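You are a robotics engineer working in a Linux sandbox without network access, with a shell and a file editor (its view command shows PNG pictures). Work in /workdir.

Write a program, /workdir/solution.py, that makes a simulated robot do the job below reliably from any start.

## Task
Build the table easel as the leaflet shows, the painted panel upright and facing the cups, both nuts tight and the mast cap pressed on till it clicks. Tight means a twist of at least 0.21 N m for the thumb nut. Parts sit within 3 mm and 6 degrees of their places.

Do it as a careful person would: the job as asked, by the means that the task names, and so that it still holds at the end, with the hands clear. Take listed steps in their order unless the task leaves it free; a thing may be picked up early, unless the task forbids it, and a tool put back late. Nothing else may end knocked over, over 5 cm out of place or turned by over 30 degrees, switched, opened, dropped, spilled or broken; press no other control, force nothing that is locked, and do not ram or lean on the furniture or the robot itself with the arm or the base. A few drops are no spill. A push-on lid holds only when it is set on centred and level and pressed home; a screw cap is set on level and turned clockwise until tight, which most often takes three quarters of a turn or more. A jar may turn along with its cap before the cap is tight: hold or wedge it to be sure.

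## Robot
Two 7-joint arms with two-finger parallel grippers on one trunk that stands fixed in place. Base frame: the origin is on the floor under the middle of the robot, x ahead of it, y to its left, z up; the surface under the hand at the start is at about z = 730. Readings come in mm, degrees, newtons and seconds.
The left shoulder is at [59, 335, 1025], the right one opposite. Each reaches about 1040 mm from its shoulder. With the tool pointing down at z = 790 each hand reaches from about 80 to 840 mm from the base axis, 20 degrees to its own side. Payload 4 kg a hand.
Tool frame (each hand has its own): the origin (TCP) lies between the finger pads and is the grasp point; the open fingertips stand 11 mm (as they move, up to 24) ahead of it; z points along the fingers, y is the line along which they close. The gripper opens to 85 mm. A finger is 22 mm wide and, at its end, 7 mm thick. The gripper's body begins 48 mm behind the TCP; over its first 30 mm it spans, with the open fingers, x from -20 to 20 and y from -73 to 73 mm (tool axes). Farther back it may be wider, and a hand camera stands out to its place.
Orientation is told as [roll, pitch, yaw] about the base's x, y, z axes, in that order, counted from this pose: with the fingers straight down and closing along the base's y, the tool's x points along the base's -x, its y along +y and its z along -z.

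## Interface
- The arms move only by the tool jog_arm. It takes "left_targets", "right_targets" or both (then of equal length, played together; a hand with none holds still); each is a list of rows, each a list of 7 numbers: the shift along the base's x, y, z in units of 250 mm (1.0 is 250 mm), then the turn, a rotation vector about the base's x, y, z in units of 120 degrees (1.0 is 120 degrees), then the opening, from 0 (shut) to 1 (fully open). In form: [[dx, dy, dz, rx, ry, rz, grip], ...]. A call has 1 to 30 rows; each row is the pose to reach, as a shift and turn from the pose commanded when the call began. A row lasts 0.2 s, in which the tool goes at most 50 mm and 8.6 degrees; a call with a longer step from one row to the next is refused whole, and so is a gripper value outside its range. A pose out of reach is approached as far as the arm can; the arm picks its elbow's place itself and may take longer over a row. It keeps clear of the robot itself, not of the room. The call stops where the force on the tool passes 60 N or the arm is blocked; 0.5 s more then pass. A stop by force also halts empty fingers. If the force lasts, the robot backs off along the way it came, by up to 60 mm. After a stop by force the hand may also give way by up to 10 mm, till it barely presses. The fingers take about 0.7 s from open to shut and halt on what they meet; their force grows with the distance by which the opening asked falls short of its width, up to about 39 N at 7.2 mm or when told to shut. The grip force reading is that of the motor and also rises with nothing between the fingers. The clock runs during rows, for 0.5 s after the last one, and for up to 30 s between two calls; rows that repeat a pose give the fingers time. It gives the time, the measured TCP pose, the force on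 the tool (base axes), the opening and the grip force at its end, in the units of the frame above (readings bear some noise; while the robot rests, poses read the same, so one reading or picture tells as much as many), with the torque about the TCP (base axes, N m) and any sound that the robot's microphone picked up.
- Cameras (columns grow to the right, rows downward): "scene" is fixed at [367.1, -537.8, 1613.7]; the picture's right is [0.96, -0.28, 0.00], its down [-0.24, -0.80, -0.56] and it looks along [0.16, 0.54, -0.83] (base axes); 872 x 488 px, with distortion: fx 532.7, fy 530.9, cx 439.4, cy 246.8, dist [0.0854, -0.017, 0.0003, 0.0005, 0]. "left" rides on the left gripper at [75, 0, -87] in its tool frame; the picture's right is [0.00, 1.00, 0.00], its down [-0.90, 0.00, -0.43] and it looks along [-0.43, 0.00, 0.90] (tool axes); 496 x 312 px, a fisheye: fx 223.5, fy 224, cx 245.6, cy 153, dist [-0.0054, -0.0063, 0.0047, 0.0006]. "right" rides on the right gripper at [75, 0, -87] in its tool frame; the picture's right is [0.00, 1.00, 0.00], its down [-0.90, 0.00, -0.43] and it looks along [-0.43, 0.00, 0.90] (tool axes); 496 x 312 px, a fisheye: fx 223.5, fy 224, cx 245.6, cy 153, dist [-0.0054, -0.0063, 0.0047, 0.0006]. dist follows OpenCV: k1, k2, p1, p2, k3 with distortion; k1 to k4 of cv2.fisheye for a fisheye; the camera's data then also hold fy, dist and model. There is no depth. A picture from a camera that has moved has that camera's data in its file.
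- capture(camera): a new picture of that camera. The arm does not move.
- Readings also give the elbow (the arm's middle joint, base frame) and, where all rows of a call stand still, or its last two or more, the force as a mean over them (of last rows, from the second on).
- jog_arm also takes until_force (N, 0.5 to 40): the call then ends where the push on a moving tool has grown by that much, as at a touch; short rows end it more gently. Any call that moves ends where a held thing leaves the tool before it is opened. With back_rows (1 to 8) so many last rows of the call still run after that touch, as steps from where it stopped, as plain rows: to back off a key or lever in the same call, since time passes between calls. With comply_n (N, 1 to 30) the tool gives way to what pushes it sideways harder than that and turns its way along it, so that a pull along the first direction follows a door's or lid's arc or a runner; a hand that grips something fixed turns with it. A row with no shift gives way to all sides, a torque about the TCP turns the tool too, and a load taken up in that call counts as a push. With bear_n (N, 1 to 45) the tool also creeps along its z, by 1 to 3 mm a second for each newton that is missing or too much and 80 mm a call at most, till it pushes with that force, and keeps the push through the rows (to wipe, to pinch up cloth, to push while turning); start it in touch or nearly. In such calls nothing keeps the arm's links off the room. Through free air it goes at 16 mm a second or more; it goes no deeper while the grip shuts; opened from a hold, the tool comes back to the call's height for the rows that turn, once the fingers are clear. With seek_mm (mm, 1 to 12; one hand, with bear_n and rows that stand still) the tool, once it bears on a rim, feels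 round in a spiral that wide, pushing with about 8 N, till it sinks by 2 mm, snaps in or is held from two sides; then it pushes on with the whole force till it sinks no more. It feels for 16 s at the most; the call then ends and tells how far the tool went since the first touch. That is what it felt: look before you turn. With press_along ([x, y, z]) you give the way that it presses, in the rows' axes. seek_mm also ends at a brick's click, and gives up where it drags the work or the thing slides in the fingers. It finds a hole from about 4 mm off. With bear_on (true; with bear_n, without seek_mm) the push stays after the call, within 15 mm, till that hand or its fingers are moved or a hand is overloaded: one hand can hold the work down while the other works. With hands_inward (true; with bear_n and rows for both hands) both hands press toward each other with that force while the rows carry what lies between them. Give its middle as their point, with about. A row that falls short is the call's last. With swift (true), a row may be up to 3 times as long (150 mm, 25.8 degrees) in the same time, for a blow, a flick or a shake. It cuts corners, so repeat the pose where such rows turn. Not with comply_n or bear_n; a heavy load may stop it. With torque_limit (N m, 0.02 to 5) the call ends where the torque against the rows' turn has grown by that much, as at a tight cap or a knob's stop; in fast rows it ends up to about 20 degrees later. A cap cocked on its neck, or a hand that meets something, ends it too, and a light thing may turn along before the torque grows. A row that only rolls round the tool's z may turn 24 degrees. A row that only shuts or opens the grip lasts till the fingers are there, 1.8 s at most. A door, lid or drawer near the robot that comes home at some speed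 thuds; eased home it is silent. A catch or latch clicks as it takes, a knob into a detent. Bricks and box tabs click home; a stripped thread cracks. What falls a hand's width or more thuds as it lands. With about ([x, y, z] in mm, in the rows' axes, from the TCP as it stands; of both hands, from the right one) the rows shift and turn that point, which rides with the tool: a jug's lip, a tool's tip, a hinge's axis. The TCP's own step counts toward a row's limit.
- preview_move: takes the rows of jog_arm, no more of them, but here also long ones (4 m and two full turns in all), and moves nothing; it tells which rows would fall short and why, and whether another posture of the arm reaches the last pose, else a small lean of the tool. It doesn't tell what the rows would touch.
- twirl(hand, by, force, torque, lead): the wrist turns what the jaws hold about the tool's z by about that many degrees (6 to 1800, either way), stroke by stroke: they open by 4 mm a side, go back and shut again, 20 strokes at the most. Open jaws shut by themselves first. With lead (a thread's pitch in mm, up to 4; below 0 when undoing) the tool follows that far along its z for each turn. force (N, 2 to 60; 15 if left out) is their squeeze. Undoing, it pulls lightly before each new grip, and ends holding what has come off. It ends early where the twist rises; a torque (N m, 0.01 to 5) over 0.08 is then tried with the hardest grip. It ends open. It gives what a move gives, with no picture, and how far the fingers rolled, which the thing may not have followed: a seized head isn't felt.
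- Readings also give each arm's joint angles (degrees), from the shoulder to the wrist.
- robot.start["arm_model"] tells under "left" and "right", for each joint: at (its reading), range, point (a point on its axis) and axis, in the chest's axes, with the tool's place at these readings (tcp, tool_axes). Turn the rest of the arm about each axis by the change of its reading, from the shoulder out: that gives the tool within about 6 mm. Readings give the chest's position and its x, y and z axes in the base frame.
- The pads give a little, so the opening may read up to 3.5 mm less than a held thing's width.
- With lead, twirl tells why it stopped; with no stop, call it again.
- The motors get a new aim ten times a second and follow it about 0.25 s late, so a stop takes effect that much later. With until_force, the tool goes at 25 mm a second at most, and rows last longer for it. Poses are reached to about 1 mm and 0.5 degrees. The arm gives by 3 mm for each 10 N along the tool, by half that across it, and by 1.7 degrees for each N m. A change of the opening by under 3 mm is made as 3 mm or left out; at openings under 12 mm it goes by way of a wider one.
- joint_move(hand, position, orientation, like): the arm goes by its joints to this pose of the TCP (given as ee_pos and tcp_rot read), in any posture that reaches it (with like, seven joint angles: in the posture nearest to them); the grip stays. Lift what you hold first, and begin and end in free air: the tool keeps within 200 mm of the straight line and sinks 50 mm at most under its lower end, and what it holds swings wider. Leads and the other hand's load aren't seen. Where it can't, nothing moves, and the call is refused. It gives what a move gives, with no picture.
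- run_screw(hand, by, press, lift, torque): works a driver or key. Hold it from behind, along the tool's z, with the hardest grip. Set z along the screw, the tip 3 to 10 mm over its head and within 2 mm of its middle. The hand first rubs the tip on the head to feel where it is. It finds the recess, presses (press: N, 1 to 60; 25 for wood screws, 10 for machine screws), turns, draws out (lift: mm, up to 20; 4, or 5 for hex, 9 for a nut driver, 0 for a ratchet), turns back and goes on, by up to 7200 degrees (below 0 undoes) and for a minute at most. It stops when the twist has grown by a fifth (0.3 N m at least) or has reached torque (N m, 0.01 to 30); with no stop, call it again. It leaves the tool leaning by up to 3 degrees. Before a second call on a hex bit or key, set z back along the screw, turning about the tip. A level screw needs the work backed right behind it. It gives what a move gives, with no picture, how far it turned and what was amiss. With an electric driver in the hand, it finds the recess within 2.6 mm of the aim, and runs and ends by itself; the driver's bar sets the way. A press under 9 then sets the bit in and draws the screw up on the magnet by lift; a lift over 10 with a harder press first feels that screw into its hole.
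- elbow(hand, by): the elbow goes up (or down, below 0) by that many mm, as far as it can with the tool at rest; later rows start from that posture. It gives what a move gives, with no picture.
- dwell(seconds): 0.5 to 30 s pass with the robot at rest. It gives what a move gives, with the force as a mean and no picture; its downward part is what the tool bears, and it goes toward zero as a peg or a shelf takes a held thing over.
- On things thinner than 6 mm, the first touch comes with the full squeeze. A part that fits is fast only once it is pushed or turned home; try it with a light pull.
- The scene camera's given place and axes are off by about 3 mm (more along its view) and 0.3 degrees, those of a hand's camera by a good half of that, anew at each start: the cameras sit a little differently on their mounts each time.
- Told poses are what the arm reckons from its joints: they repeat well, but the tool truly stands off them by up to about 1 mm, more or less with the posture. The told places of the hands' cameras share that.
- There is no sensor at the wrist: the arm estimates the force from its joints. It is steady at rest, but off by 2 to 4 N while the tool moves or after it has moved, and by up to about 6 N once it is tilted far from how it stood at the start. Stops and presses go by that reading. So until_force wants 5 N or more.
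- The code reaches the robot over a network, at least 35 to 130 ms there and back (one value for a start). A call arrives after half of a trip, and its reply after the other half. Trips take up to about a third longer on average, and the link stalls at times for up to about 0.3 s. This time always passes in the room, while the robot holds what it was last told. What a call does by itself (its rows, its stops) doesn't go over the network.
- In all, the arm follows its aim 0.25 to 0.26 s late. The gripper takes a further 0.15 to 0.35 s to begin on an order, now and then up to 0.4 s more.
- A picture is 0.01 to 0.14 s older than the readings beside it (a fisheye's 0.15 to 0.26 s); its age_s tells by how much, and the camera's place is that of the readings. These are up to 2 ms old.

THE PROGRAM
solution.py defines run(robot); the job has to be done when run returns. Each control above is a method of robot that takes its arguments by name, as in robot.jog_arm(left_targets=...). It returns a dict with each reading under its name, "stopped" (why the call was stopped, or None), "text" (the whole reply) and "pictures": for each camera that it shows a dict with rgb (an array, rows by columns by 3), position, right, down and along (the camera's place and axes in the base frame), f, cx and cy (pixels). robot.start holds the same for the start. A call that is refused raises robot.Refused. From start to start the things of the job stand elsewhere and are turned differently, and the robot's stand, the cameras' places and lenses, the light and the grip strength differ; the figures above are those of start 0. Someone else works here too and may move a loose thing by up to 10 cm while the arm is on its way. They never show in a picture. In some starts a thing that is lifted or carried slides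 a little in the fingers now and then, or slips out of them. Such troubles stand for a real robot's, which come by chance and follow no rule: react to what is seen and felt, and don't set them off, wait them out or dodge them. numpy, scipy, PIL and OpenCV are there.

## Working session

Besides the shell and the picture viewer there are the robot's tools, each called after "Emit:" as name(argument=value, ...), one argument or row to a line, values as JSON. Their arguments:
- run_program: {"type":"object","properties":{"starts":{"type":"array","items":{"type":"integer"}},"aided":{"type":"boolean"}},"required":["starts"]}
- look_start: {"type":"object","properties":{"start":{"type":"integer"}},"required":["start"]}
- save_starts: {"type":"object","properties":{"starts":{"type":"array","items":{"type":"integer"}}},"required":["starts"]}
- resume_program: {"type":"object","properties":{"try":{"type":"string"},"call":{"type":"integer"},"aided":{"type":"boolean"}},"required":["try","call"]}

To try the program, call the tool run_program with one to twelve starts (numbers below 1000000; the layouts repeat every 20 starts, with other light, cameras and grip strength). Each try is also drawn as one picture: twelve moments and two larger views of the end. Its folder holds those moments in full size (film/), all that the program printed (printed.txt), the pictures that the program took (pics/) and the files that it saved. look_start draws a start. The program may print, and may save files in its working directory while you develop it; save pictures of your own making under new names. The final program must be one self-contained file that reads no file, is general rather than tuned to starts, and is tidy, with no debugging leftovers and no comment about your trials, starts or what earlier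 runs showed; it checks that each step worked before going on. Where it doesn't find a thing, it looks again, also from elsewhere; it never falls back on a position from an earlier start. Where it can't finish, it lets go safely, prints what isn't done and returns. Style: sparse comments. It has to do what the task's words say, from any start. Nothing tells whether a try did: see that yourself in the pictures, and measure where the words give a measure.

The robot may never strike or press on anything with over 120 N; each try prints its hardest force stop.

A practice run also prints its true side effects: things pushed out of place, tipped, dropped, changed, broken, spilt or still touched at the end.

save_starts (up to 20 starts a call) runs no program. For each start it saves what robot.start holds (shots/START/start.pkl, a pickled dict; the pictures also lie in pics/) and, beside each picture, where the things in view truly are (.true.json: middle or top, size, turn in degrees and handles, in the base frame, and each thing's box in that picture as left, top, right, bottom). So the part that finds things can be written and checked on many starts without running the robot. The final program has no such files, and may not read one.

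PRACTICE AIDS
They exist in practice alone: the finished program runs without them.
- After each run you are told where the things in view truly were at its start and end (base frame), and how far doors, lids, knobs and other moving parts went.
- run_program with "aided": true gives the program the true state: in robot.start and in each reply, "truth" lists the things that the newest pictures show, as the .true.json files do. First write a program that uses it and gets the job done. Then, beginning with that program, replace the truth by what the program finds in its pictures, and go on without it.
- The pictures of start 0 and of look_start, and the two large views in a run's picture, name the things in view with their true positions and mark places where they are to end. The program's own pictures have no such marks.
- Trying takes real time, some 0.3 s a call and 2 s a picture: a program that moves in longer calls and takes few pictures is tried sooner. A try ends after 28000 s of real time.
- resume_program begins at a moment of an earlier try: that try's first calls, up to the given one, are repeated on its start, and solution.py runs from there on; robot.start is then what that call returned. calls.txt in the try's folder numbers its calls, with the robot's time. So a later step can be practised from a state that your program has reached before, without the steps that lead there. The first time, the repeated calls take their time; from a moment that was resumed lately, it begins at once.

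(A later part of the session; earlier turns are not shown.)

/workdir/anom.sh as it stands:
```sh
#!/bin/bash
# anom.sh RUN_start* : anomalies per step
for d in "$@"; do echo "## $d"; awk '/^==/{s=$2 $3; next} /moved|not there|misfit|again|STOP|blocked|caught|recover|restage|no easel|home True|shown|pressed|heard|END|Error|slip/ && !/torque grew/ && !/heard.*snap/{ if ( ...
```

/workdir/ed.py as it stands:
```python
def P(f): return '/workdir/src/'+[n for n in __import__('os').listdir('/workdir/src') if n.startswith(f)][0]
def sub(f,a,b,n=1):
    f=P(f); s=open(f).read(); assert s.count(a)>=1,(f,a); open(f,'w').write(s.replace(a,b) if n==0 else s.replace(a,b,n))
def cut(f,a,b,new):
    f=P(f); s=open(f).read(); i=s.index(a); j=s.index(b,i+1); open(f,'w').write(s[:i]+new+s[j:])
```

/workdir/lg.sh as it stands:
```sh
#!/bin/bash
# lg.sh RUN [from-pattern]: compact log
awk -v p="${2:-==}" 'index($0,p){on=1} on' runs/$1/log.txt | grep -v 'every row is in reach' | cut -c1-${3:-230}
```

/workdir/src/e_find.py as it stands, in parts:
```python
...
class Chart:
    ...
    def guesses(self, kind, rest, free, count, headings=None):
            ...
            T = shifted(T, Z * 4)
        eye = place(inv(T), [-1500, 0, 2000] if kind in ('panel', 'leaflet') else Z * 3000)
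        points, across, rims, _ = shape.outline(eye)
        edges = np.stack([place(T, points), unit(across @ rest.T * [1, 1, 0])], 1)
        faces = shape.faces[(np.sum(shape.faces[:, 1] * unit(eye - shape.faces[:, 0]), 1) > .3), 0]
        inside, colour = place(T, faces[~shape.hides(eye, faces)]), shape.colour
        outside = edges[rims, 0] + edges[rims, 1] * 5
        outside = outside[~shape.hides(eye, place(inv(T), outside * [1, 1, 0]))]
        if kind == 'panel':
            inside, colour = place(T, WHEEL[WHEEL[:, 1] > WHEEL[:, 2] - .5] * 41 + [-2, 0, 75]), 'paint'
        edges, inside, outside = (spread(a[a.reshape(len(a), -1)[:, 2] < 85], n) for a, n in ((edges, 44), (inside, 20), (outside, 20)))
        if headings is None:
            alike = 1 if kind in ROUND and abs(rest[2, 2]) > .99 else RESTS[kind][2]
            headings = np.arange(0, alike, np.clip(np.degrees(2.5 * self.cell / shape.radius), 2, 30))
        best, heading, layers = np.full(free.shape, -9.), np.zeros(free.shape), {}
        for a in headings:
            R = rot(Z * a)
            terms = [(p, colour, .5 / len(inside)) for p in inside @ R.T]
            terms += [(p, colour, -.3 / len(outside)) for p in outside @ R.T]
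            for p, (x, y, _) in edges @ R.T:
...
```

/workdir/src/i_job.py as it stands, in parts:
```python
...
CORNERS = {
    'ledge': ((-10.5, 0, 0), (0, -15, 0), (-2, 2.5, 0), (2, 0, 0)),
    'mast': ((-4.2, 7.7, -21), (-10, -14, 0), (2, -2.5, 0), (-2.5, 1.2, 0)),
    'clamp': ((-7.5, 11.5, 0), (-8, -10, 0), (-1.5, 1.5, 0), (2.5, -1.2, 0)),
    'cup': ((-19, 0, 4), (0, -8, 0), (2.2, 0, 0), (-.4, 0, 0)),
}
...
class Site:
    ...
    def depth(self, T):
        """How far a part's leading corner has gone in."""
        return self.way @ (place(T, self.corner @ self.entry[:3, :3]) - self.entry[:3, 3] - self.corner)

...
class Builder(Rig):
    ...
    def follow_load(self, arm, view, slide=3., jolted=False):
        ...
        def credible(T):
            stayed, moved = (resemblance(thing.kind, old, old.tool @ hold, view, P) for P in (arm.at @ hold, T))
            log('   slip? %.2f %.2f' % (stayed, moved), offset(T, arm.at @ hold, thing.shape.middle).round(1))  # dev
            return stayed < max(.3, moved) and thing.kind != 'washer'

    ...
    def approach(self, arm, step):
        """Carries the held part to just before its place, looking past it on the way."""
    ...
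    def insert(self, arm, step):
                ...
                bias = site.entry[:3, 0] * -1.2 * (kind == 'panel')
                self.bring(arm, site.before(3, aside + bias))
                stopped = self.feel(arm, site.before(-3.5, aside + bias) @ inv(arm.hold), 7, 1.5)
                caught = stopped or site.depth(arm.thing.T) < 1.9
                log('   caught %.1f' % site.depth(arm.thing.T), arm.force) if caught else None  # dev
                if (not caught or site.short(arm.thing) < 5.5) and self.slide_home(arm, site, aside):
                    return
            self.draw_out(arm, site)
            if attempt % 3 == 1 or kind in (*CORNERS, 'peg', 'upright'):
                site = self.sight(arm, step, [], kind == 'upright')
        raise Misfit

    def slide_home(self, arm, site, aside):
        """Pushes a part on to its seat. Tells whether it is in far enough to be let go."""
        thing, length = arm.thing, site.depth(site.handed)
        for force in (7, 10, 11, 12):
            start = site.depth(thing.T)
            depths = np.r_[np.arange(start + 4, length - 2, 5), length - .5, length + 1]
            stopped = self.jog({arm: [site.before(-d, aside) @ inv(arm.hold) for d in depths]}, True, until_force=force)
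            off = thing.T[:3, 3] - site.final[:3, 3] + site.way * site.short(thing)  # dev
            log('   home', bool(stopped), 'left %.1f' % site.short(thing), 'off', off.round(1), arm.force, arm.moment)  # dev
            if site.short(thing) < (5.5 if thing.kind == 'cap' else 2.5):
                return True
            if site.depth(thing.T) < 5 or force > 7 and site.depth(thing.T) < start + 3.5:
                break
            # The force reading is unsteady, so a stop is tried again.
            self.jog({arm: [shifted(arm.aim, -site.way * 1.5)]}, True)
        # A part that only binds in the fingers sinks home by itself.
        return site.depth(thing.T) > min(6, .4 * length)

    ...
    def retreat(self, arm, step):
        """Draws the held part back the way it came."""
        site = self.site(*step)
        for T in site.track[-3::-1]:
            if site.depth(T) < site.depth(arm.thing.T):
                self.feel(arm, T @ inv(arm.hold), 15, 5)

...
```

```bash
cd /workdir && W=44 ./anom.sh $(cd runs; ls -d 026_*) | grep -v '^$' | sed 's/|  *slip?[^|]*//g' | awk 'length>16' | cut -c1-420
```

```text
|restage cup right w38 [ 0. 0. 18.] c7.8 (z[ 
('peg',-1) | moved peg 29 52 141 1 [ 1.8 1. 0. -0. -0.1 
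('peg',1) | STOP stopped in row 2 (left hand): the held
('peg',0) | STOP stopped in row 2 (left hand): the held
('panel',0) | moved panel 86 230 457 1 [-1.9 0.4 -0.1 0.2| moved panel -11 221 355 8 [-3.7 -0.4 -0. 0.
('cup',1) | moved clamp 85 118 301 7 [ 1. -1.1 0.2 -0.3| shown mast 4 8| shown cup 160 356|END 1189.0 []
|58 recover #[13, 14] cup m0.62 e[-0.6 -0.8 0|restage cup left w38 [ 0. 0. 18.] c7.8 (z[ 0
('upright',1) | moved upright 182 218 294 1 [ 0.4 0.5 0.1 -
('peg',1) | STOP stopped in row 2 (left hand): the held
('rail',0) |restage rail left w26 [ 0. 0. 11.] c6.6 (z[ 
('peg',0) | STOP stopped in row 2 (left hand): the held
('panel',0) | moved panel -5 144 436 4 [-1.7 1.6 -0.2 0. | moved panel 6 227 365 13 [-3.5 -0. -0. 0.2 
('clamp',0) | moved clamp 114 143 283 1 [-0.5 -0.2 -0. 0.
('cap',0) | moved upright 16 57 134 1 [-0. 0.9 0. -0.1 
('cup',1) | moved cup 42 78 312 0 [-0.5 0.8 -0. -0.5 -0| moved clamp 171 233 546 5 [ 0.1 -0.6 -0.1 0| shown cup 117 274|END 1211.0 []
('upright',1) |restage upright left w20 [ 0. 0. 80.] c6.0 (
('peg',-1) | STOP stopped in row 2 (left hand): the held
('peg',1) | moved peg 29 59 143 0 [ 1.8 -0. 0. 0. -0. 0
('nut',1) | moved upright -9 8 88 0 [-0.7 -0.5 0. 0.3 -| caught -0.5 [ 0.9 -0.5 -0.5]| home True left 5.2 off [ 2.5 -0.2 0. ] [ 1.| caught -0.4 [ 1.6 0.1 -0.7]| home True left 5.0 off [-0.2 -0. -0. ] [ 1.
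('mast',0) |restage mast left w22 [ 0. 0. 32.] c8.3 (z[ 
('panel',0) | moved panel 81 196 463 3 [-1.9 -0.6 -0.1 0.| moved panel -5 165 448 4 [-4. -0. -0. 0. -2
('cup',1) | shown washer 36 74| shown washer 28 68|END 1152.9 []
('peg',1) |restage peg right w15.2 [ 0. 0. -9.] c12.9 (| moved peg -10 59 159 2 [ 0.7 -5.1 0. 0. -0.| STOP stopped in row 2 (left hand): the held
('ledge',0) | moved ledge 164 203 393 10 [ 0.5 -0.3 -1.6 
('nut',1) | moved base 211 336 993 2 [-1.2 -1. -0. 0. -
('peg',0) | STOP stopped in row 2 (right hand): the hel
('panel',0) | moved panel 70 138 270 0 [-2. -0.2 -0.1 0.1| moved panel -16 117 268 0 [-4. -0.5 0. -0.2
('cup',1) | moved panel 260 427 784 2 [ 1.4 -0.9 -0. 0.| moved clamp 144 193 522 7 [-0. 0.5 0. 0.4 2| shown washer 49 105|END 1127.3 []
('upright',-1) | caught 1.8 [-0.4 0.2 2. ]
('upright',1) |restage upright left w20 [ 0. 0. 80.] c6.0 (
('peg',0) | STOP stopped in row 2 (right hand): the hel
('panel',0) | moved panel 58 138 284 0 [-1.8 0.1 -0.1 0.2| moved panel -20 133 277 2 [-4.5 -0.8 -0. -0
('cup',-1) |1007 recover #[119, 120] cup m0.67 e[-0.4 -0
('cup',1) | moved clamp 94 141 390 2 [-0.4 -0.2 -0. 0.1|END 1107.1 []
('peg',1) | moved peg 8 21 54 2 [-2.7 -0.1 -0.1 -0. -0.
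('nut',1) | caught -0.5 [ 2.1 -0.7 4. ]
('peg',0) | STOP stopped in row 2 (left hand): the held
('panel',0) | moved panel 34 227 459 1 [-2.1 0.7 -0.1 0.1| moved panel -33 202 364 8 [-3.8 0.1 -0. -0.
('cup',1) | moved clamp 139 219 556 9 [-0.5 -0.3 0. -0.|END 1095.8 []
('upright',1) |restage upright left w20 [ 0. 0. 80.] c6.0 (
('peg',-1) | STOP stopped in row 2 (right hand): the hel
('rail',0) | moved rail 78 133 288 7 [-0. 0.9 -3.4 0.3 -
('mast',0) | moved mast 165 212 402 19 [ 0.9 -0.6 -2.4 0| home True left 9.9 off [-0.3 0.3 0. ] [ 0. | home True left 7.7 off [ 0.1 -0.4 0. ] [-0.| home True left 6.8 off [ 0.9 -0.3 -0. ] [-0
('peg',0) | STOP stopped in row 2 (right hand): the hel
('panel',0) | moved panel 60 133 271 0 [-2.2 0. -0.1 -0. | moved panel 143 171 267 1 [-0.1 -5.5 -3.7 -| moved panel -33 151 331 3 [-3.6 0. 0. 0. -4
('clamp',0) | home True left 6.9 off [ 1.4 -0.5 -0. ] [-1| home True left 6.6 off [ 2.3 -0.3 -0. ] [-0| moved clamp 36 176 339 7 [ 4.2 -0.4 0.2 2.2
('cup',1) | moved panel -40 60 383 6 [12. 5. 1.9 0.7 5.| moved panel 22 34 412 48 [ 9.6 -0.6 1.7 1.5| moved panel 13 28 412 55 [10.7 -0.8 1.9 1.5| moved peg 4 16 64 1 [ 1.2 0.2 -0.2 -0. 1.4 | moved panel -46 228 617 14 [-9.7 -1.5 0.1 1| moved clamp -4 62 301 8 [-2. -5. 0.3 1.1 1.| moved cap 17 31 56 3 [ 0.9 -4.4 0.2 0. -0. | shown peg 1 7| shown washer 32 66| shown clamp 67 300|END 1189.4 ['the panel stands askew']
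('upright',-1) |45 not there #[12] upright m0.00 e[ 0.8 -56.|57 recover #[13, 14] upright m0.75 e[ 0.9 -0| home True left 1.4 off [ 0.3 0.1 -0. ] [0. 
('upright',1) | caught 0.7 [-1.6 -0.6 9. ]
('ledge',0) | moved ledge 112 189 410 7 [0.2 0. 0. 4.8 0.
('nut',1) | caught 0.1 [-0.3 -1.2 7.5]| caught 0.1 [-0.7 0.8 5.7]| caught 0.2 [-2.1 -1.2 6.2]| caught 0.2 [-0.3 -2.7 5.6]
('peg',0) | STOP stopped in row 2 (left hand): the held
('panel',0) | moved panel 65 227 468 1 [-0.9 0.6 0. 0.2 -| moved panel 185 258 311 2 [ 0.3 5.5 -0.1 8.| caught -6.8 [0. 2.1 1.6]| home True left 7.2 off [-1.3 -1.7 0. ] [0.1| home True left 6.5 off [ 0.4 1.2 -0. ] [-0.| home True left 6.6 off [-1.2 0.7 -0. ] [-0.| home True left 6.2 off [-0.1 1.8 -0. ] [-1.| home True left 6.3 off [-0.3 -0.1 0. ] [0.9| home True left 5.9 off [ 0.7 3.2 -0. ] [-0.| moved panel 28 162 4
('clamp',0) | home True left 7.7 off [0.2 0.3 0. ] [-0.2 | home True left 7.5 off [ 0.9 -0. 0. ] [-2.1| moved clamp 71 112 373 4 [ 0.1 2. 0.1 0.1 0
('cap',0) | caught 0.1 [ 1.2 -0.2 6.6]| caught 0.1 [0.8 0.8 5. ]| caught -0.1 [-2. -0.2 6.3]| caught -0.2 [-1.1 -2.8 6.6]| caught -0.3 [ 1. -2.4 4.9]| caught -0.1 [ 0.9 -0.8 8. ]| caught -0.1 [ 1.2 -1.1 5.7]| caught -0.1 [-0.2 -1.1 5. ]| caught -0.1 [ 0.1 -0.4 5. ]| caught -0.1 [ 1.3 -1.2 6.7]| caught -0.2 [-0.9 -1.2 8. ]| caught -0.4 [ 0. -1.7 7.3]| caught -0.3 [ 1.1 -1.2 6.7]
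('cup',1) | moved panel -65 28 396 1 [17. -8.4 1.6 -0.2| moved panel 22 63 403 54 [12.3 -1.1 1.3 -0.| moved washer 3 31 135 1 [-3.2 3.6 -0.4 -0. | moved clamp -3 82 307 4 [ 1.8 -4.2 0.6 -0.2| shown peg 1 2|END 1301.2 []
| STOP out of reach ['right hand out of reach
('washer',1) |328 recover #[59, 60] washer m0.54 e[-0.2 -1|359 recover #[62, 63] washer m0.59 e[-0.3 -0
('nut',1) | caught -0.0 [-0.3 -0.4 3.5]
('peg',0) | moved rail 39 57 150 4 [-1.8 -4.4 -0.1 -0.2|misfit| moved rail 141 232 581 6 [-0.4 5.2 -0.2 -0.| STOP stopped in row 2 (right hand): the hel
('panel',0) | moved panel 26 140 260 0 [-1.7 -1.7 -0.1 0.| moved panel -3 124 264 1 [-4.2 -0.3 -0. 0. 
('cap',0) | caught -0.2 [0.9 2. 4. ]| caught -0.5 [1.2 3.8 4.1]| STOP stopped in row 3 (right hand): the hel| STOP stopped in row 3 (left hand): the held
('cup',-1) |1148 recover #[143, 144] cup m0.60 e[ 0.8 0.
('cup',1) | moved washer 4 33 132 3 [-3.5 2.5 -0.3 -0.1| moved clamp 70 116 320 12 [ 2. -1.7 0.4 0.1|END 1296.4 []
('peg',1) | STOP stopped in row 2 (right hand): the hel
('panel',0) | moved panel 28 155 287 1 [-2.1 -1. -0.1 0.1| moved panel 3 54 288 3 [ 3. -1.7 0. 0.1 2.3
('cup',1) | moved washer 6 20 76 3 [-1.5 2.7 -0.1 -0.1 | moved panel 202 433 804 2 [-1.6 0.1 0. -0.1| shown washer 33 78| shown mast 20 51|END 1020.9 []
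|restage cup right w38 [ 0. 0. 18.] c7.0 (z[ 
('upright',1) | caught -0.5 [ 1.2 -0.8 -0.9]| caught -0.8 [ 1.2 -0.9 -1.1]
('washer',-1) |325 recover #[61, 62] washer m0.61 e[ 0.9 -0|360 recover #[64, 65] washer m0.42 e[ 0.1 -0|383 recover #[67, 68] washer m0.37 e[ 1.9 0.|410 recover #[70, 71] washer m0.55 e[ 0.7 -1| caught 0.2 [-1.5 0. 3. ]| caught 0.3 [-3.9 -0.8 5.2]| caught 0.5 [-1. -1.2 5.7]| caught 0.4 [-1.9 0.8 6.8]| caught 0.5 [-0.7 0.5 4.6]| caught 0.4 [-1.6 -0.7 5.8]
('nut',1) | moved upright 12 27 72 4 [-2. -0.3 -0. 0.2 | moved nut 16 64 175 2 [ 3.5 0.4 0.1 -0.2 -0
('panel',0) | moved panel 24 224 464 2 [-2.5 0.1 -0.1 0.4| moved panel -11 202 368 6 [-3.7 -0.6 -0. 0.
('cup',1) | moved clamp 168 235 587 6 [-0.7 0.5 -0.1 0.|END 1348.8 []
('upright',1) |restage upright left w20 [ 0. 0. 105.] c9.3 | caught 1.0 [-2.1 1.6 3.9]
('washer',-1) |344 recover #[54, 55] washer m0.55 e[-0.4 -0
('nut',-1) | caught 0.7 [-1. 0.5 2.5]| caught 0.6 [-1.8 1.2 4.5]| caught 0.7 [-1.6 -0.6 3.6]
('panel',0) | moved panel 33 227 462 5 [-1.9 1. -0.1 0.1 | moved panel 42 228 448 5 [-3.4 -1.1 -0.1 0.
('cap',0) | home True left 1.6 off [ 0. -0.4 0. ] [0.2 
('cup',1) | moved base 943 946 2359 15 [ 1.9 -1.5 0. -0|END 1195.6 []
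```

```bash
cd /workdir && ./lg.sh 026_start73 "('panel" 170 | grep -v "^   home\|unwound" | head -60
```

```text
== ('panel', 0) t=845.5 cpu=89 mem=174
plan ('panel', 0) right w4 [  0. -36. 138.] c14.6 (z[ 0.   0.5 -0.9] x[ 0.  -0.9 -0.5] s638) (z[ 0.   0.5 -0.9] x[-0.  -0.9 -0.5] s662) (18, 18)
   moved panel 65 227 468 1 [-0.9  0.6  0.   0.2 -1.7 -0. ]
856 take #[95] panel m0.85 e[ 1.  -0.3  0.7] t5/5 [-0.9  0.6  0.   0.2 -1.7 -0. ]
   grip 3.9 4 [ 0.09 -0.79 -0.36  0.15  0.05  0.01]
878 watch #[97] panel m0.81 e[ 1.3 -0.9  1.3] t0/0 ledge m0.76 e[-0.3 -0.3  0.4] t0/1 [ 0.3 -1.5 -0.  -0.4 -0.3 -0.3]
   slip? 0.56 0.61 [ 0.3  5.5 -0.1  8.2 -0.3  0.2]
   moved panel 185 258 311 2 [ 0.3  5.5 -0.1  8.2 -0.3  0.2]
888 sight #[98] panel m0.83 e[1.6 6.2 1.4] t8/0 ledge m0.71 e[3.  0.1 0.5] t0/1 hold [-14.3  -0.6   7.5   0.2  -8.2  -0.3] site [ 3.3  0.4  0.2  0.1  0.  -0.3]
890 sight #[99] panel m0.76 e[1.6 5.7 0.2] t0/8 ledge m0.57 e[ 2.2 -0.1  0.4] t0/1 hold [-0.1  0.2 -0.  -0.1 -0.   0.1] site [-0.8 -0.1 -0.1 -0.2  0.  -0.1]
   miss [ 1.49 -0.08  3.54  0.48 -0.42 -0.09]
   caught -6.8 [0.  2.1 1.6]
   miss [-0.49  0.63 -0.67 -0.61  0.34  0.1 ]
902 sight #[100] panel m0.81 e[ 1.9  5.  -0.7] t0/9 ledge m0.67 e[2.3 0.5 0.5] t0/1 hold [ 0.4 -0.4  0.   0.2  0.1 -0. ] site [0.1 0.5 0.  0.2 0.  0.1]
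   miss [ 0.88 -1.55  0.77 -0.28  0.33 -0.09]
   miss [ 1.79 -0.75 -0.63  0.62  0.04  0.1 ]
   miss [ 1.38  0.25 -0.33  0.42  0.13  0.13]
919 sight #[101] panel m0.74 e[ 1.   5.3 -0.3] t1/7 ledge m0.67 e[2.5 0.4 0.4] t0/1 hold [-0.2  0.3  0.  -0.1 -0.1  0.1] site [ 0.1 -0.1 -0.   0.1 -0.   0.2]
   miss [ 2.65 -1.22  0.46  0.81  0.36  0.11]
   miss [ 0.58 -0.92  0.17  0.61 -0.1   0.32]
   miss [ 1.89 -1.8  -0.26  1.21 -0.01  0.25]
   moved panel 28 162 461 1 [-4.3  1.7  0.1 -0.2 -2.6  0. ]
932 done #[102] panel m0.73 e[ 1.6  8.7 -4.4] t3/6 [-4.4  2.2  0.1 -0.2 -2.6  0. ]
== ('clamp', 0) t=932.1 cpu=95 mem=175
   miss [-0.5   0.9   1.    0.05 -0.09  0.1 ]
942 inspect #[103] clamp m0.83 e[1.9 0.9 0.7] t6/6
plan ('clamp', 0) left w52 [-12.   0.   6.] c7.6 (z[-0.  -0.1 -1. ] x[-1.   0.1 -0. ] s693) (z[ 0.  0. -1.] x[-0. -1. -0.] s686) (66, 66)
952 take #[104] clamp m0.85 e[ 1.1 -0.8  0.6] t6/6 [-0.8 -1.7 -0.  -0.  -0.3 -0. ]
   grip 52.0 52 [0.01 0.04 0.58 0.11 0.21 0.06]
967 sight #[106] clamp m0.72 e[ 0.4 -0.1  0.1] t13/13 mast m0.54 e[ 1.4 -1.2 -0. ] t1/0 hold [ 0.6  0.   0.4 -0.   0.7  0. ] site [-1.  -0.8 -0.1 -0.4  0.2  0.2]
969 sight #[107] clamp m0.72 e[ 0.5 -0.   0.4] t13/13 mast m0.54 e[ 0.8 -0.6  0. ] t0/0 hold [-0. -0. -0. -0.  0.  0.] site [-0.4  0.4  0.1  0.3  0.4 -0.4]
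   landed False 1.5 6.0 [ 0.  -1.4  6.6] [ 0.21 -0.01  0.  ]
   drawn 1.3 [-0.9 -1.   3.7] [0.09 0.16 0.13]
982 angled #[108] clamp m0.72 e[-0.1  0.8 -0.3] t1/1 False [5.6 5.6] [-0.4 -1.7  1.2] [ 0.14 -0.15  0.2 ]
   moved clamp 71 112 373 4 [ 0.1  2.   0.1  0.1  0.5 -1.3]
989 done #[109] clamp m0.41 e[ 0.4  2.7 -5.4] t0/5 [ 0.3  2.2  0.1  0.1  0.5 -1.2]
== ('cap', 0) t=989.3 cpu=99 mem=175
996 inspect #[110, 111] cap m0.61
plan ('cap', 0) left w21 [0. 0. 7.] c17.5 (z[ 0.1  0.5 -0.9] x[-0.4 -0.8 -0.5] s488) (z[-0.  -0.9 -0.5] x[-0.  -0.5  0.9] s621) (35, 35)
   miss [ 1.03 -0.55 -0.29 -0.41 -0.37 -0.19]
1000 take #[112] cap m0.54 [-0.1 -0.4 -0.   0.  -0.  -0.2]
   grip 21.6 21 [ 0.18 -0.11  0.18  0.2   0.02  0.05]
1008 sight #[114] cap m0.30 mast m0.32 e[ 0.1 -2.1  0. ] t0/1 hold [ 0.2 -0.1 -0.  -0.  -0.1 -0. ] site [-0.5 -1.6  0.  -0.1 -0.3  0.3]
1011 sight #[115] cap m0.27 mast m0.37 e[ 0.1 -3.6  0. ] t1/1 hold [-0. -0. -0.  0. -0.  0.] site [-0.1 -1.8 -0.   0.2 -0.1  0.1]
   caught 0.1 [ 1.2 -0.2  6.6]
   caught 0.1 [0.8 0.8 5. ]
   slip? 0.86 0.59 [-0.1  1.   2.1  1.4  0.1  0. ]
1020 sight #[116] cap m0.28 mast m0.29 e[ 0.4 -2.6 -0. ] t0/0 hold [ 0. -0.  0. -0.  0. -0.] site [ 0.3  0.2 -0.  -0.3  0.1 -0. ]
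   caught -0.1 [-2.  -0.2  6.3]
   caught -0.2 [-1.1 -2.8  6.6]
   caught -0.3 [ 1.  -2.4  4.9]
   slip? 0.85 0.58 [-0.1  1.   1.9  2.   0.   0. ]
1033 sight #[117] cap m0.29 mast m0.37 e[ 0.6 -2.6 -0. ] t0/1 hold [-0.  0. -0.  0. -0.  0.] site [ 0.5  1.  -0.  -0.   0.4  0. ]
   caught -0.1 [ 0.9 -0.8  8. ]
   caught -0.1 [ 1.2 -1.1  5.7]
   caught -0.1 [-0.2 -1.1  5. ]
1046 sight #[118] cap m0.30 mast m0.30 e[ 1.1 -2.3 -0. ] t0/1 hold [ 0.  0.  0. -0.  0. -0.] site [-0.8  0.4  0.  -0.1 -0.3  0. ]
   caught -0.1 [ 0.1 -0.4  5. ]
   caught -0.1 [ 1.3 -1.2  6.7]
   caught -0.2 [-0.9 -1.2  8. ]
```

```bash
cd /workdir && python - <<'E'
from ed import *
sub('i',"return stayed < max(.3, moved) and thing.kind != 'washer'","return stayed < max(.25, moved - .12) and thing.kind not in ('washer', 'panel')")
sub('i',"""            if attempt % 3 == 1 or kind in (*CORNERS, 'peg', 'upright'):""","""            if kind == 'panel':
                self.retreat(arm, step)
                site = self.approach(arm, step)
            elif attempt % 3 == 1 or kind in (*CORNERS, 'peg', 'upright'):""")
sub('i',"return site.depth(thing.T) > min(6, .4 * length)","return site.depth(thing.T) > (6.5 if thing.kind == 'panel' else min(6, .4 * length))")
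E
./lg.sh 026_start76 "('washer', -1" 190 | head -44; ./lg.sh 026_start74 "('washer', 1" 190 | head -20;  ./lg.sh 026_start78 "('washer', -1" 190 | head -14
```

```text
== ('washer', -1) t=310.3 cpu=65 mem=183
plan ('washer', -1) left w22 [-0.44 -3.84  3.04] c19.0 (z[ 0.2 -0.2 -1. ] x[-0.8  0.6 -0.3] s542) (z[ 0.2 -0.1 -1. ] x[-0.9  0.4 -0.3] s673) (35.999999991776036, 35.999999991776036)
314 take #[60] washer m0.73 e[ 0.7 -0.6 -0.7] t0/0 [-0.1  0.5 -0.   0.   0.   0. ]
   grip 0.0 21.999999991776033 [ 0.42  0.09  0.67  0.01  0.09 -0.14]
washer (0.65, 0.64, 521, -67, 743, 0, True)
325 recover #[61, 62] washer m0.61 e[ 0.9 -0.2 -0.1] t0/0
plan ('washer', -1) right w22 [-3.86 -0.12  3.04] c22.3 (z[ 0.1  0.3 -1. ] x[-0.2 -0.9 -0.3] s484) (z[ 0.2  0.1 -1. ] x[-0.8 -0.5 -0.3] s686) (35.999999778809055, 35.999999778809055)
340 take #[63] washer m0.60 e[ 1.1  0.2 -0. ] t0/0 [ 0.3  0.4  0.1 -0.  -0.   0. ]
   grip 0.0 21.99999977880905 [ 0.97  0.31  2.96  0.22  0.06 -0.09]
washer (0.53, 0.62, 533, -65, 743, 0, True)
360 recover #[64, 65] washer m0.42 e[ 0.1 -0.9 -0.1] t0/0
plan ('washer', -1) right w22 [-3.86  0.02  3.04] c22.3 (z[ 0.2  0.2 -1. ] x[-0.7 -0.7 -0.3] s468) (z[ 0.2  0.1 -1. ] x[-0.8 -0.5 -0.3] s686) (35.99999978111718, 35.99999978111718)
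363 take #[66] washer m0.63 e[ 0.2 -1.7 -0.2] t0/0 [ 0.1 -0.8 -0.1 -0.   0.  -0. ]
   grip 0.0 21.99999978111718 [0.88 0.73 2.7  0.35 0.05 0.09]
washer (0.49, 0.58, 539, -63, 743, 0, True)
383 recover #[67, 68] washer m0.37 e[ 1.9  0.7 -0.1] t0/0
plan ('washer', -1) left w22 [-3.86  0.1   3.04] c22.3 (z[-0.  -0.3 -1. ] x[ 0.   1.  -0.3] s579) (z[ 0.2 -0.1 -1. ] x[-0.8  0.5 -0.3] s673) (35.9999997819085, 35.9999997819085)
398 take #[69] washer m0.66 e[ 1.  -0.4  0.1] t0/0 [-0.9 -1.1  0.2  0.   0.  -0. ]
   grip 0.0 21.999999781908503 [ 1.07 -1.05  3.37 -0.02 -0.3   0.1 ]
washer (0.64, 0.54, 545, -68, 743, 0, True) (0.27, 0.42, 401, 18, 740, 0, False) (0.22, 0.47, 424, 30, 740, 0, False)
410 recover #[70, 71] washer m0.55 e[ 0.7 -1.  -0.1] t0/0
plan ('washer', -1) right w22 [-3.86 -0.14  3.04] c22.3 (z[ 0.1  0.3 -1. ] x[-0.2 -0.9 -0.3] s506) (z[ 0.2  0.1 -1. ] x[-0.8 -0.5 -0.3] s686) (35.999999773074336, 35.999999773074336)
   miss [-0.64  0.93 -0.71 -0.12 -0.07 -0.1 ]
425 take #[72] washer m0.53 e[ 0.6 -1.1 -0.1] t0/0 [-0.1 -0.  -0.   0.   0.   0. ]
   grip 20.4 21.99999977307434 [-0.1   0.1   0.54 -0.15 -0.18 -0.03]
   slip? 0.58 0.08 [ 4.8  3.2 -2.1 -0.1  0.3 -0. ]
435 sight #[74] washer m0.30 e[-1.6 -0.9 -0.8] t0/1 upright m0.66 e[0.8 1.1 0.2] t0/0 hold [-0.1 -0.1  0.   0.  -0.1 -0. ] site [0.3 2.  0.2 0.  0.  0. ]
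437 sight #[75] washer m0.24 e[-1.4 -0.8 -0.6] t0/1 upright m0.49 e[ 0.7  0.4 -0.1] t0/0 hold [ 0.1 -0.   0.   0.  -0.  -0. ] site [-0.3 -0.6 -0.3  0.   0.   0. ]
   caught 0.2 [-1.5  0.   3. ]
   caught 0.3 [-3.9 -0.8  5.2]
   slip? 0.80 0.13 [ 2.2  1.2 -0.7  0.1 -0.4  0.1]
446 sight #[76] washer m0.25 e[-2.  -0.7 -0.6] t0/1 upright m0.63 e[ 1.2  0.5 -0.1] t0/0 hold [ 0.3 -0.   0.2 -0.   0.1  0. ] site [1.  0.6 0.  0.  0.  0. ]
   caught 0.5 [-1.  -1.2  5.7]
   caught 0.4 [-1.9  0.8  6.8]
   caught 0.5 [-0.7  0.5  4.6]
   slip? 0.87 0.19 [ 5.7  3.8 -2.3 -0.2  0.1 -0. ]
458 sight #[77] washer m0.28 e[-1.3 -1.2  0.1] t0/1 upright m0.67 e[ 0.6 -0.2 -0.1] t0/0 hold [-0.1 -0.  -0.1  0.   0.  -0. ] site [-0.8 -1.1  0.   0.   0.   0. ]
   caught 0.4 [-1.6 -0.7  5.8]
   home False left -1.9 off [-2.8 -0.  -0. ] [-1.7  0.3  0.7] [-0.02 -0.31  0.08]
470 done #[78] washer m0.47 e[ 1.4 -1.1 -0.1] t0/0 [-0.1 -0.1  0.   0.  -0.  -0.1]
== ('washer', 1) t=469.6 cpu=72 mem=196
plan ('washer', 1) left w22 [-1.   -3.84  2.52] c18.3 (z[ 0.1 -0.1 -1. ] x[-0.9  0.5 -0.1] s621) (z[ 0.1 -0.  -1. ] x[-1.   0.2 -0.1] s660) (35.99999998177523, 35.99999998177523)
482 take #[79] washer m0.72 e[ 0.8 -0.7 -0.6] t0/0 [-0.   0.2 -0.   0.   0.   0. ]
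   grip 21.1 21.99999998177523 [ 0.29  0.02 -0.01 -0.18  0.03  0.08]
== ('washer', 1) t=302.1 cpu=62 mem=174
plan ('washer', 1) left w22 [ 0.3  -3.85  3.04] c19.0 (z[ 0.2 -0.2 -1. ] x[-0.7  0.6 -0.3] s653) (z[ 0.2 -0.1 -1. ] x[-0.9  0.4 -0.3] s626) (35.99999999419413, 35.99999999419413)
   miss [ 1.4  -0.11 -0.52  0.14 -0.2   0.05]
311 take #[58] washer m0.73 e[ 1.1 -0.  -0.1] t0/0 [0.4 0.3 0.  0.  0.  0. ]
   miss [-1.54 -0.13 -0.05  0.1   0.2  -0.12]
   grip 0.0 21.999999994194127 [ 0.75 -0.61  2.22 -0.3  -0.12 -0.05]
washer (0.51, 0.6, 523, -220, 743, 0, True)
328 recover #[59, 60] washer m0.54 e[-0.2 -1.3 -0.1] t0/0
plan ('washer', 1) left w22 [0. 0. 2.] c18.4 (z[-0.  -0.1 -1. ] x[ 0.   1.  -0.1] s693) (z[ 0.1 -0.1 -1. ] x[-0.7  0.7 -0.1] s669) (35.999999781126405, 35.999999781126405)
338 take #[61] washer m0.73 e[-0.2 -0.4 -0.2] t0/0 [-0.   0.9 -0.1  0.1 -0.   0. ]
   miss [-0.25  1.16 -0.98 -0.06  0.1   0.  ]
   grip 0.0 21.999999781126405 [ 1.07 -2.09  5.13 -0.36 -0.19 -0.26]
   miss [ 1.31 -1.02  1.2   0.04 -0.19 -0.16]
washer (0.6, 0.6, 523, -219, 743, 0, True) (0.22, 0.45, 387, -174, 735, 0, False)
359 recover #[62, 63] washer m0.59 e[-0.3 -0.9 -0.1] t0/0
plan ('washer', 1) left w22 [0. 0. 2.] c18.4 (z[-0.  -0.1 -1. ] x[ 0.   1.  -0.1] s693) (z[ 0.1 -0.1 -1. ] x[-0.8  0.5 -0.1] s666) (35.999999780579145, 35.999999780579145)
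   miss [-1.    1.36  0.02  0.    0.2   0.13]
369 take #[64] washer m0.72 e[-0.8 -0.5 -0.1] t0/0 [-0.5  0.4 -0.   0.1 -0.   0. ]
   grip 20.3 21.99999978057915 [ 0.44 -0.63  0.58 -0.08 -0.39  0.  ]
   miss [-0.06 -1.13 -0.72 -0.17 -0.29 -0.01]
== ('washer', -1) t=314.2 cpu=85 mem=174
plan ('washer', -1) right w22 [0. 0. 2.] c18.4 (z[ 0.1  0.1 -1. ] x[-0.8 -0.6 -0.1] s395) (z[ 0.1  0.1 -1. ] x[-0.8 -0.6 -0.1] s656) (35.999999971723554, 35.999999971723554)
325 take #[53] washer m0.60 e[-0.5 -0.5 -0. ] t0/0 [-0.8  0.3 -0.1  0.  -0.   0. ]
   grip 0.0 21.99999997172355 [-0.54  0.84  2.38 -0.09  0.13 -0.15]
washer (0.49, 0.64, 420, -97, 747, 3, True)
344 recover #[54, 55] washer m0.55 e[-0.4 -0.3 -0.3] t4/25
346 inspect #[56] washer m0.59 e[-0.8 -0.5  0.2] t8/25
plan ('washer', -1) left w22 [ 0.01 -3.97  2.52] c16.1 (z[-0.  0. -1.] x[-0.  1.  0.] s570) (z[ 0.1 -0.1 -1. ] x[-0.5  0.9 -0.1] s651) (35.99999999983697, 35.99999999983697)
361 take #[57] washer m0.46 e[-0.4 -0.2  0.1] t10/25 [ 0.4  0.3 -0.   2.3  0.1  0. ]
   grip 21.7 21.999999999836973 [-0.1  -0.39 -0.33 -0.01 -0.24 -0.13]
369 sight #[59] washer m0.26 e[-0.6 -0.1  0.3] t0/15 upright m0.48 e[-0.3 -1.2  0. ] t0/0 hold [ 0.1 -0.1  0.1  0.   0.2 -0. ] site [-0.2  0.3 -0.   0.   0.   0. ]
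   slip? 0.67 0.20 [ 0.3 -0.6  4.1  0.2  0.2  0. ]
370 sight #[60] washer m0.16 e[ 0.1  0.5 -0.1] t0/15 upright m0.66 e[-0.  -0.8  0. ] t0/0 hold [ 0.  -0.1 -0.   0.   0.1 -0. ] site [0.2 0.7 0.  0.  0.  0. ]
   home False left -0.6 off [ 0.1 -0.2  0. ] [-0.2  0.7  0.8] [-0.08 -0.1  -0.06]
```

```bash
cd /workdir && for d in runs/02[01456]_start* runs/019_start*; do awk -v d=${d#runs/} '/^==/{s=$2} /^   grip/{g=$2; w=$3} /STOP.*held/{st=NR} /not there|gone/{nt=NR} / recover /{k=(NR-st<4)?"DROP":(NR-nt<4)?"moved":(g<1)?"missed":"other"; printf "%s:%s ", $(NF>5?NF-5:4), k; for(i=1;i<=NF;i++) if ($i ~ /^m[0-9]/) printf "[%s] ", $(i-1); n++} END{if(n) print d}' $d/log.txt; done | sed 's/[^ ]*:\(DROP\|moved\|missed\|other\)/\1/g'; ls -d runs/02[01456]_start* runs/019_start* | wc -l
```

```text
other [cup] 020_start0
other [clamp] 020_start1
other [nut] other [nut] other [clamp] 020_start14
missed [peg] 020_start16
other [cup] other [cup] other [rail] 020_start2
other [cup] other [clamp] other [clamp] 020_start8
other [upright] 020_start9
other [upright] 021_start10
other [upright] missed [peg] other [peg] other [cap] other [cap] 021_start16
other [cup] 021_start19
other [cup] other [ledge] 021_start2
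other [peg] other [ledge] other [nut] 021_start4
other [nut] other [nut] 021_start5
other [upright] 024_start12
missed [washer] 024_start13
other [washer] missed [washer] other [nut] missed [mast] other [mast] 024_start15
missed [peg] 024_start16
other [upright] other [upright] 024_start17
other [upright] 024_start18
other [ledge] 024_start29
other [rail] other [rail] 024_start6
missed [washer] missed [washer] missed [washer] 025_start40
other [upright] other [ledge] other [ledge] other [rail] 025_start44
other [washer] 025_start49
other [upright] missed [washer] 025_start56
other [upright] 025_start57
other [rail] 025_start59
missed [cup] 026_start62
other [cup] 026_start66
missed [upright] 026_start73
missed [washer] missed [washer] other [cup] 026_start74
missed [washer] missed [washer] missed [washer] missed [washer] 026_start76
missed [washer] 026_start78
other [ledge] other [rail] other [rail] 019_start0
other [nut] other [nut] 019_start3
other [cap] 019_start4
other [rail] 019_start8
other [cup] other [rail] 019_start9
60
```

```bash
cd /workdir && grep -h -B3 -A1 "STOP.*held" runs/02[456]_start*/log.txt | grep -v "shoved\|^--\|probe\|done #\|reseat\|moved peg\|miss " | cut -c1-150 | grep -B2 -A1 "STOP" | grep -v '^--' | awk '/^plan|^restage/{p=$1" "$2} /STOP/{r=$5} /^[a-z]+ \(0/{print p, "row", r, $1}' | tr '\n' ';'; grep -n "def hand_balls" -A28 src/*.py | cut -c1-170; grep -n "^def tip" -A4 src/*.py
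```

```text
src/f_arm.py:23:def hand_balls(width):
src/f_arm.py-24-    """The gripper, its camera and the wrist as balls, each as large as it has to be kept clear."""
src/f_arm.py-25-    w, t = width / 2, tip(width)
src/f_arm.py-26-    pad = packed(10.5, (w, w + 7), (t - 37.5, t - .7))
src/f_arm.py-27-    links = np.vstack([packed(7, (w + 6, w + 13), (t - 45, t - 7)), packed(14, (w + 5, w + 30), (t - 57, t - 42)),
src/f_arm.py-28-                       *[beads((x, w + 26, t - 48), (x, 62, -78), 8) for x in (-5, 5)],
src/f_arm.py-29-                       *[beads((x, w + 7, t - 47), (x, 13, -80), 6) for x in (-13.5, 13.5)]]) + [0, 0, 0, .7]
src/f_arm.py-30-    finger = np.vstack([pad, links])
src/f_arm.py-31-    body = np.vstack([packed(20, 42, (-100, -50)), packed((-56, -28), 20, (-122, -84)), packed((66, 100), 16, (-118, -84)),
src/f_arm.py-32-                      packed((38, 78), 48, (-176, -136)), beads((0, 0, -125), (0, 0, -290), 47), [(0, 0, -WRIST, 62)]])
src/f_arm.py-33-    return np.vstack([finger, finger * [1, -1, 1, 1], body + [0, 0, 0, 3]])
src/f_arm.py-34-
src/f_arm.py-35-
src/f_arm.py-36-def load_balls(thing, hold):
src/f_arm.py-37-    points = np.vstack([spread(thing.shape.hull, 120), spread(thing.shape.faces[:, 0], 120)])
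src/f_arm.py-38-    return np.c_[place(hold, points), np.zeros(len(points))]
src/f_arm.py-39-
src/f_arm.py-40-
src/f_arm.py-41-class Room:
src/f_arm.py-42-    """What must not be touched."""
src/f_arm.py-43-
src/f_arm.py-44-    def __init__(self, things, extra=()):
src/f_arm.py-45-        self.groups = [t.shape.bulk.moved(t.T) for t in things] + list(extra)
src/f_arm.py-46-        self.bounds = []
src/f_arm.py-47-        for g in self.groups:
src/f_arm.py-48-            size = np.einsum('mij,mj->mi', np.abs(g.T[:, :3, :3]), g.half)
src/f_arm.py-49-            self.bounds.append([(g.T[:, :3, 3] - size).min(0), (g.T[:, :3, 3] + size).max(0)])
src/f_arm.py-50-        self.bounds = np.reshape(self.bounds, (-1, 2, 3))
src/f_arm.py-51-
src/d_view.py:8:def tip(width):
src/d_view.py-9-    """How far the fingertips stand ahead of the tool's origin."""
src/d_view.py-10-    return 24.5 - 57 * (1 - np.sqrt(1 - ((width / 2 - 5) / 57) ** 2))
src/d_view.py-11-
src/d_view.py-12-
```

```bash
cd /workdir && for d in 026_start66 026_start74 025_start44 025_start59 025_start57 024_start6 024_start17 024_start15; do echo "# $d"; grep -B4 " recover #" runs/$d/log.txt | grep -v "^[a-z]* (0\|^--" | cut -c1-135 | tail -9; done
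```

```text
# 026_start66
998 gone #[118] cup m0.01 e[79.6 31.2  0.5] t0/0
   travel right 3 1.5s [ -36.   33.  -63.  106.   33.   62. -100.] [ -36.   33.  -63.  106.   33.   62. -100.] every row is in reach
   travel right 30 7.6s [ -30.   59. -101.  121.   74.   95.   88.] [ -30.   59. -101.  121.   74.   95.   88.] every row is in reach
1007 recover #[119, 120] cup m0.67 e[-0.4 -0.6 -0. ] t0/0
# 026_start74
328 recover #[59, 60] washer m0.54 e[-0.2 -1.3 -0.1] t0/0
   travel left 26 6.8s [-34.  18. -14.  76.   4.  87. 141.] [-42.  19. -26.  76.   8.  87. 137.] every row is in reach
   travel right 8 3.3s [-14.  38. -42.  90.  27.  63.  86.] [-14.  37. -41.  90.  27.  63.  86.] every row is in reach
   travel right 7 3.1s [-66.  61. -70. 107.  23.  40. 147.] [-66.  61. -70. 107.  24.  41. 146.] every row is in reach
359 recover #[62, 63] washer m0.59 e[-0.3 -0.9 -0.1] t0/0
1143 gone #[142] cup m0.19 e[ 3.3 -2.  -1.5] t53/0
   travel right 4 2.1s [  19.   56.   35.   52.  -32.   60. -140.] [  19.   56.   35.   52.  -33.   60. -140.] every row is in reach
   travel right 6 2.8s [-40.  57. -35.  95. -77.  18. -22.] [-48.  64. -52.  94. -34.   7. -56.] every row is in reach
1148 recover #[143, 144] cup m0.60 e[ 0.8  0.1 -0. ] t0/0
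# 025_start44
433 recover #[63, 64] ledge m0.85 e[ 0.3 -0.  -0.1] t0/0
   STOP stopped in row 4 (right hand): the held thing left the tool; the commanded pose is now the measured one []
   travel right 2 1.4s [  68.   30.   36.   98.  -20.   58. -115.] [  68.   30.   36.   98.  -20.   58. -116.] every row is in reach
   travel right 41 10.7s [ 74.  28. -15. 129.  71.  50.  92.] [ 74.  28. -15. 129.  71.  50.  92.] every row is in reach
483 recover #[69, 70] ledge m0.83 e[ 0.9  0.6 -0.2] t0/0
   STOP stopped in row 3 (left hand): the held thing left the tool; the commanded pose is now the measured one []
   travel left 3 1.6s [  50.   23.   53.  115.  -23.   53. -165.] [  50.   23.   53.  115.  -23.   53. -165.] every row is in reach
   travel left 41 10.6s [ 41.  38. -18. 106.  42.  74.  66.] [ 41.  38. -19. 106.  43.  74.  66.] every row is in reach
1799 recover #[186, 187] rail m0.81 e[ 0.3 -0.4 -0.2] t0/0
# 025_start59
   STOP stopped in row 3 (left hand): the held thing left the tool; the commanded pose is now the measured one []
   travel left 2 1.3s [  29.   45.   80.  105.  -47.   72. -115.] [  29.   45.   80.  105.  -47.   72. -115.] every row is in reach
   travel left 41 10.4s [ 42.  28.  20. 126.  48.  43.  86.] [ 42.  28.  19. 126.  48.  43.  86.] every row is in reach
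358 recover #[54, 55] rail m0.85 e[ 0.3  0.3 -0.1] t0/0
# 025_start57
   grip 7.5 20 [-0.09 -0.21  0.35 -0.01 -0.16  0.16]
   travel left 3 1.6s [-23.  55. -65.  70.  49.  82. 145.] [-24.  56. -65.  70.  49.  82. 144.] every row is in reach
   travel left 41 10.4s [ -32.   43.   -8.   88.  -39.   63. -101.] [ -32.   43.   -7.   88.  -39.   63. -101.] every row is in reach
61 recover #[13, 14] upright m0.90 e[-0.   0.1  0.4] t90/90
# 024_start6
   STOP stopped in row 12 (left hand): the held thing left the tool; the commanded pose is now the measured one []
   travel left 4 1.9s [  29.   33.   19.   89.  -12.   60. -127.] [  29.   33.   19.   89.  -12.   60. -127.] every row is in reach
   travel left 47 11.9s [ 32.  37. -31. 114.  69.  65. 101.] [ 32.  37. -32. 115.  70.  65. 101.] every row is in reach
271 recover #[48, 49] rail m0.70 e[ 0.2 -0.7 -0.2] t0/0
   grip 25.9 26.0 [ 0.49  0.24 -0.12 -0.09  0.02 -0.08]
   travel left 2 1.4s [  22.   36.   30.   87.  -19.   63. -138.] [  22.   36.   30.   86.  -19.   63. -138.] every row is in reach
   travel left 41 10.7s [ 26.  28. -17. 126.  77.  48.  75.] [ 26.  29. -17. 126.  77.  48.  74.] every row is in reach
322 recover #[54, 55] rail m0.81 e[-0.2  0.1 -0.2] t0/0
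# 024_start17
70 not there #[17] upright m0.00 e[ 59.9 -17.2   0.3] t90/90
   travel left 3 1.7s [-29.  55. -63.  70.  47.  81. 151.] [-29.  55. -64.  70.  48.  82. 150.] every row is in reach
   travel left 7 2.4s [  9.  51. -39.  84.  66.  86.  83.] [  8.  51. -40.  84.  66.  86.  83.] every row is in reach
74 recover #[18, 19] upright m0.86 e[-0.7 -1.1  0.8] t90/90
103 stage #[24] upright m0.68 e[ 0.8 -0.4  2.2] t90/93
   travel left 3 1.5s [-35.  46. -69.  97.  45.  70. 136.] [-36.  46. -68.  97.  45.  70. 136.] every row is in reach
   travel left 41 10.4s [ -21.   52.    8.   72.  -33.   89. -112.] [ -21.   52.    8.   71.  -33.   89. -112.] every row is in reach
121 recover #[25, 26] upright m0.80 e[ 0.6 -0.6  0.3] t90/90
# 024_start15
642 recover #[87, 88] nut m0.59 e[-0.1  0.8 -0.1] t0/0
   miss [-0.27 -0.16  1.19 -0.09 -0.1  -0.17]
   travel left 2 1.3s [-27.  52. -38.  67.  27.  91. 171.] [-27.  52. -38.  66.  27.  91. 171.] every row is in reach
   travel left 45 11.0s [  15.   10.   42.  130.  -35.   28. -126.] [  15.   10.   41.  130.  -34.   28. -126.] every row is in reach
859 recover #[98, 99] mast m0.73 e[ 0.2  0.4 -0.1] t90/90
   STOP stopped in row 8 (left hand): the held thing left the tool; the commanded pose is now the measured one []
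   travel left 6 2.0s [ 19.  35.  13.  84.  -8.  62. -64.] [ 19.  35.  13.  83.  -9.  62. -64.] every row is in reach
   travel left 7 2.3s [  81.   44.   54.  117.   11.   22. -141.] [  84.   47.   59.  118.   -1.   22. -129.] every row is in reach
883 recover #[102, 103] mast m0.82 e[-0.   0.4 -0.1] t90/90
```

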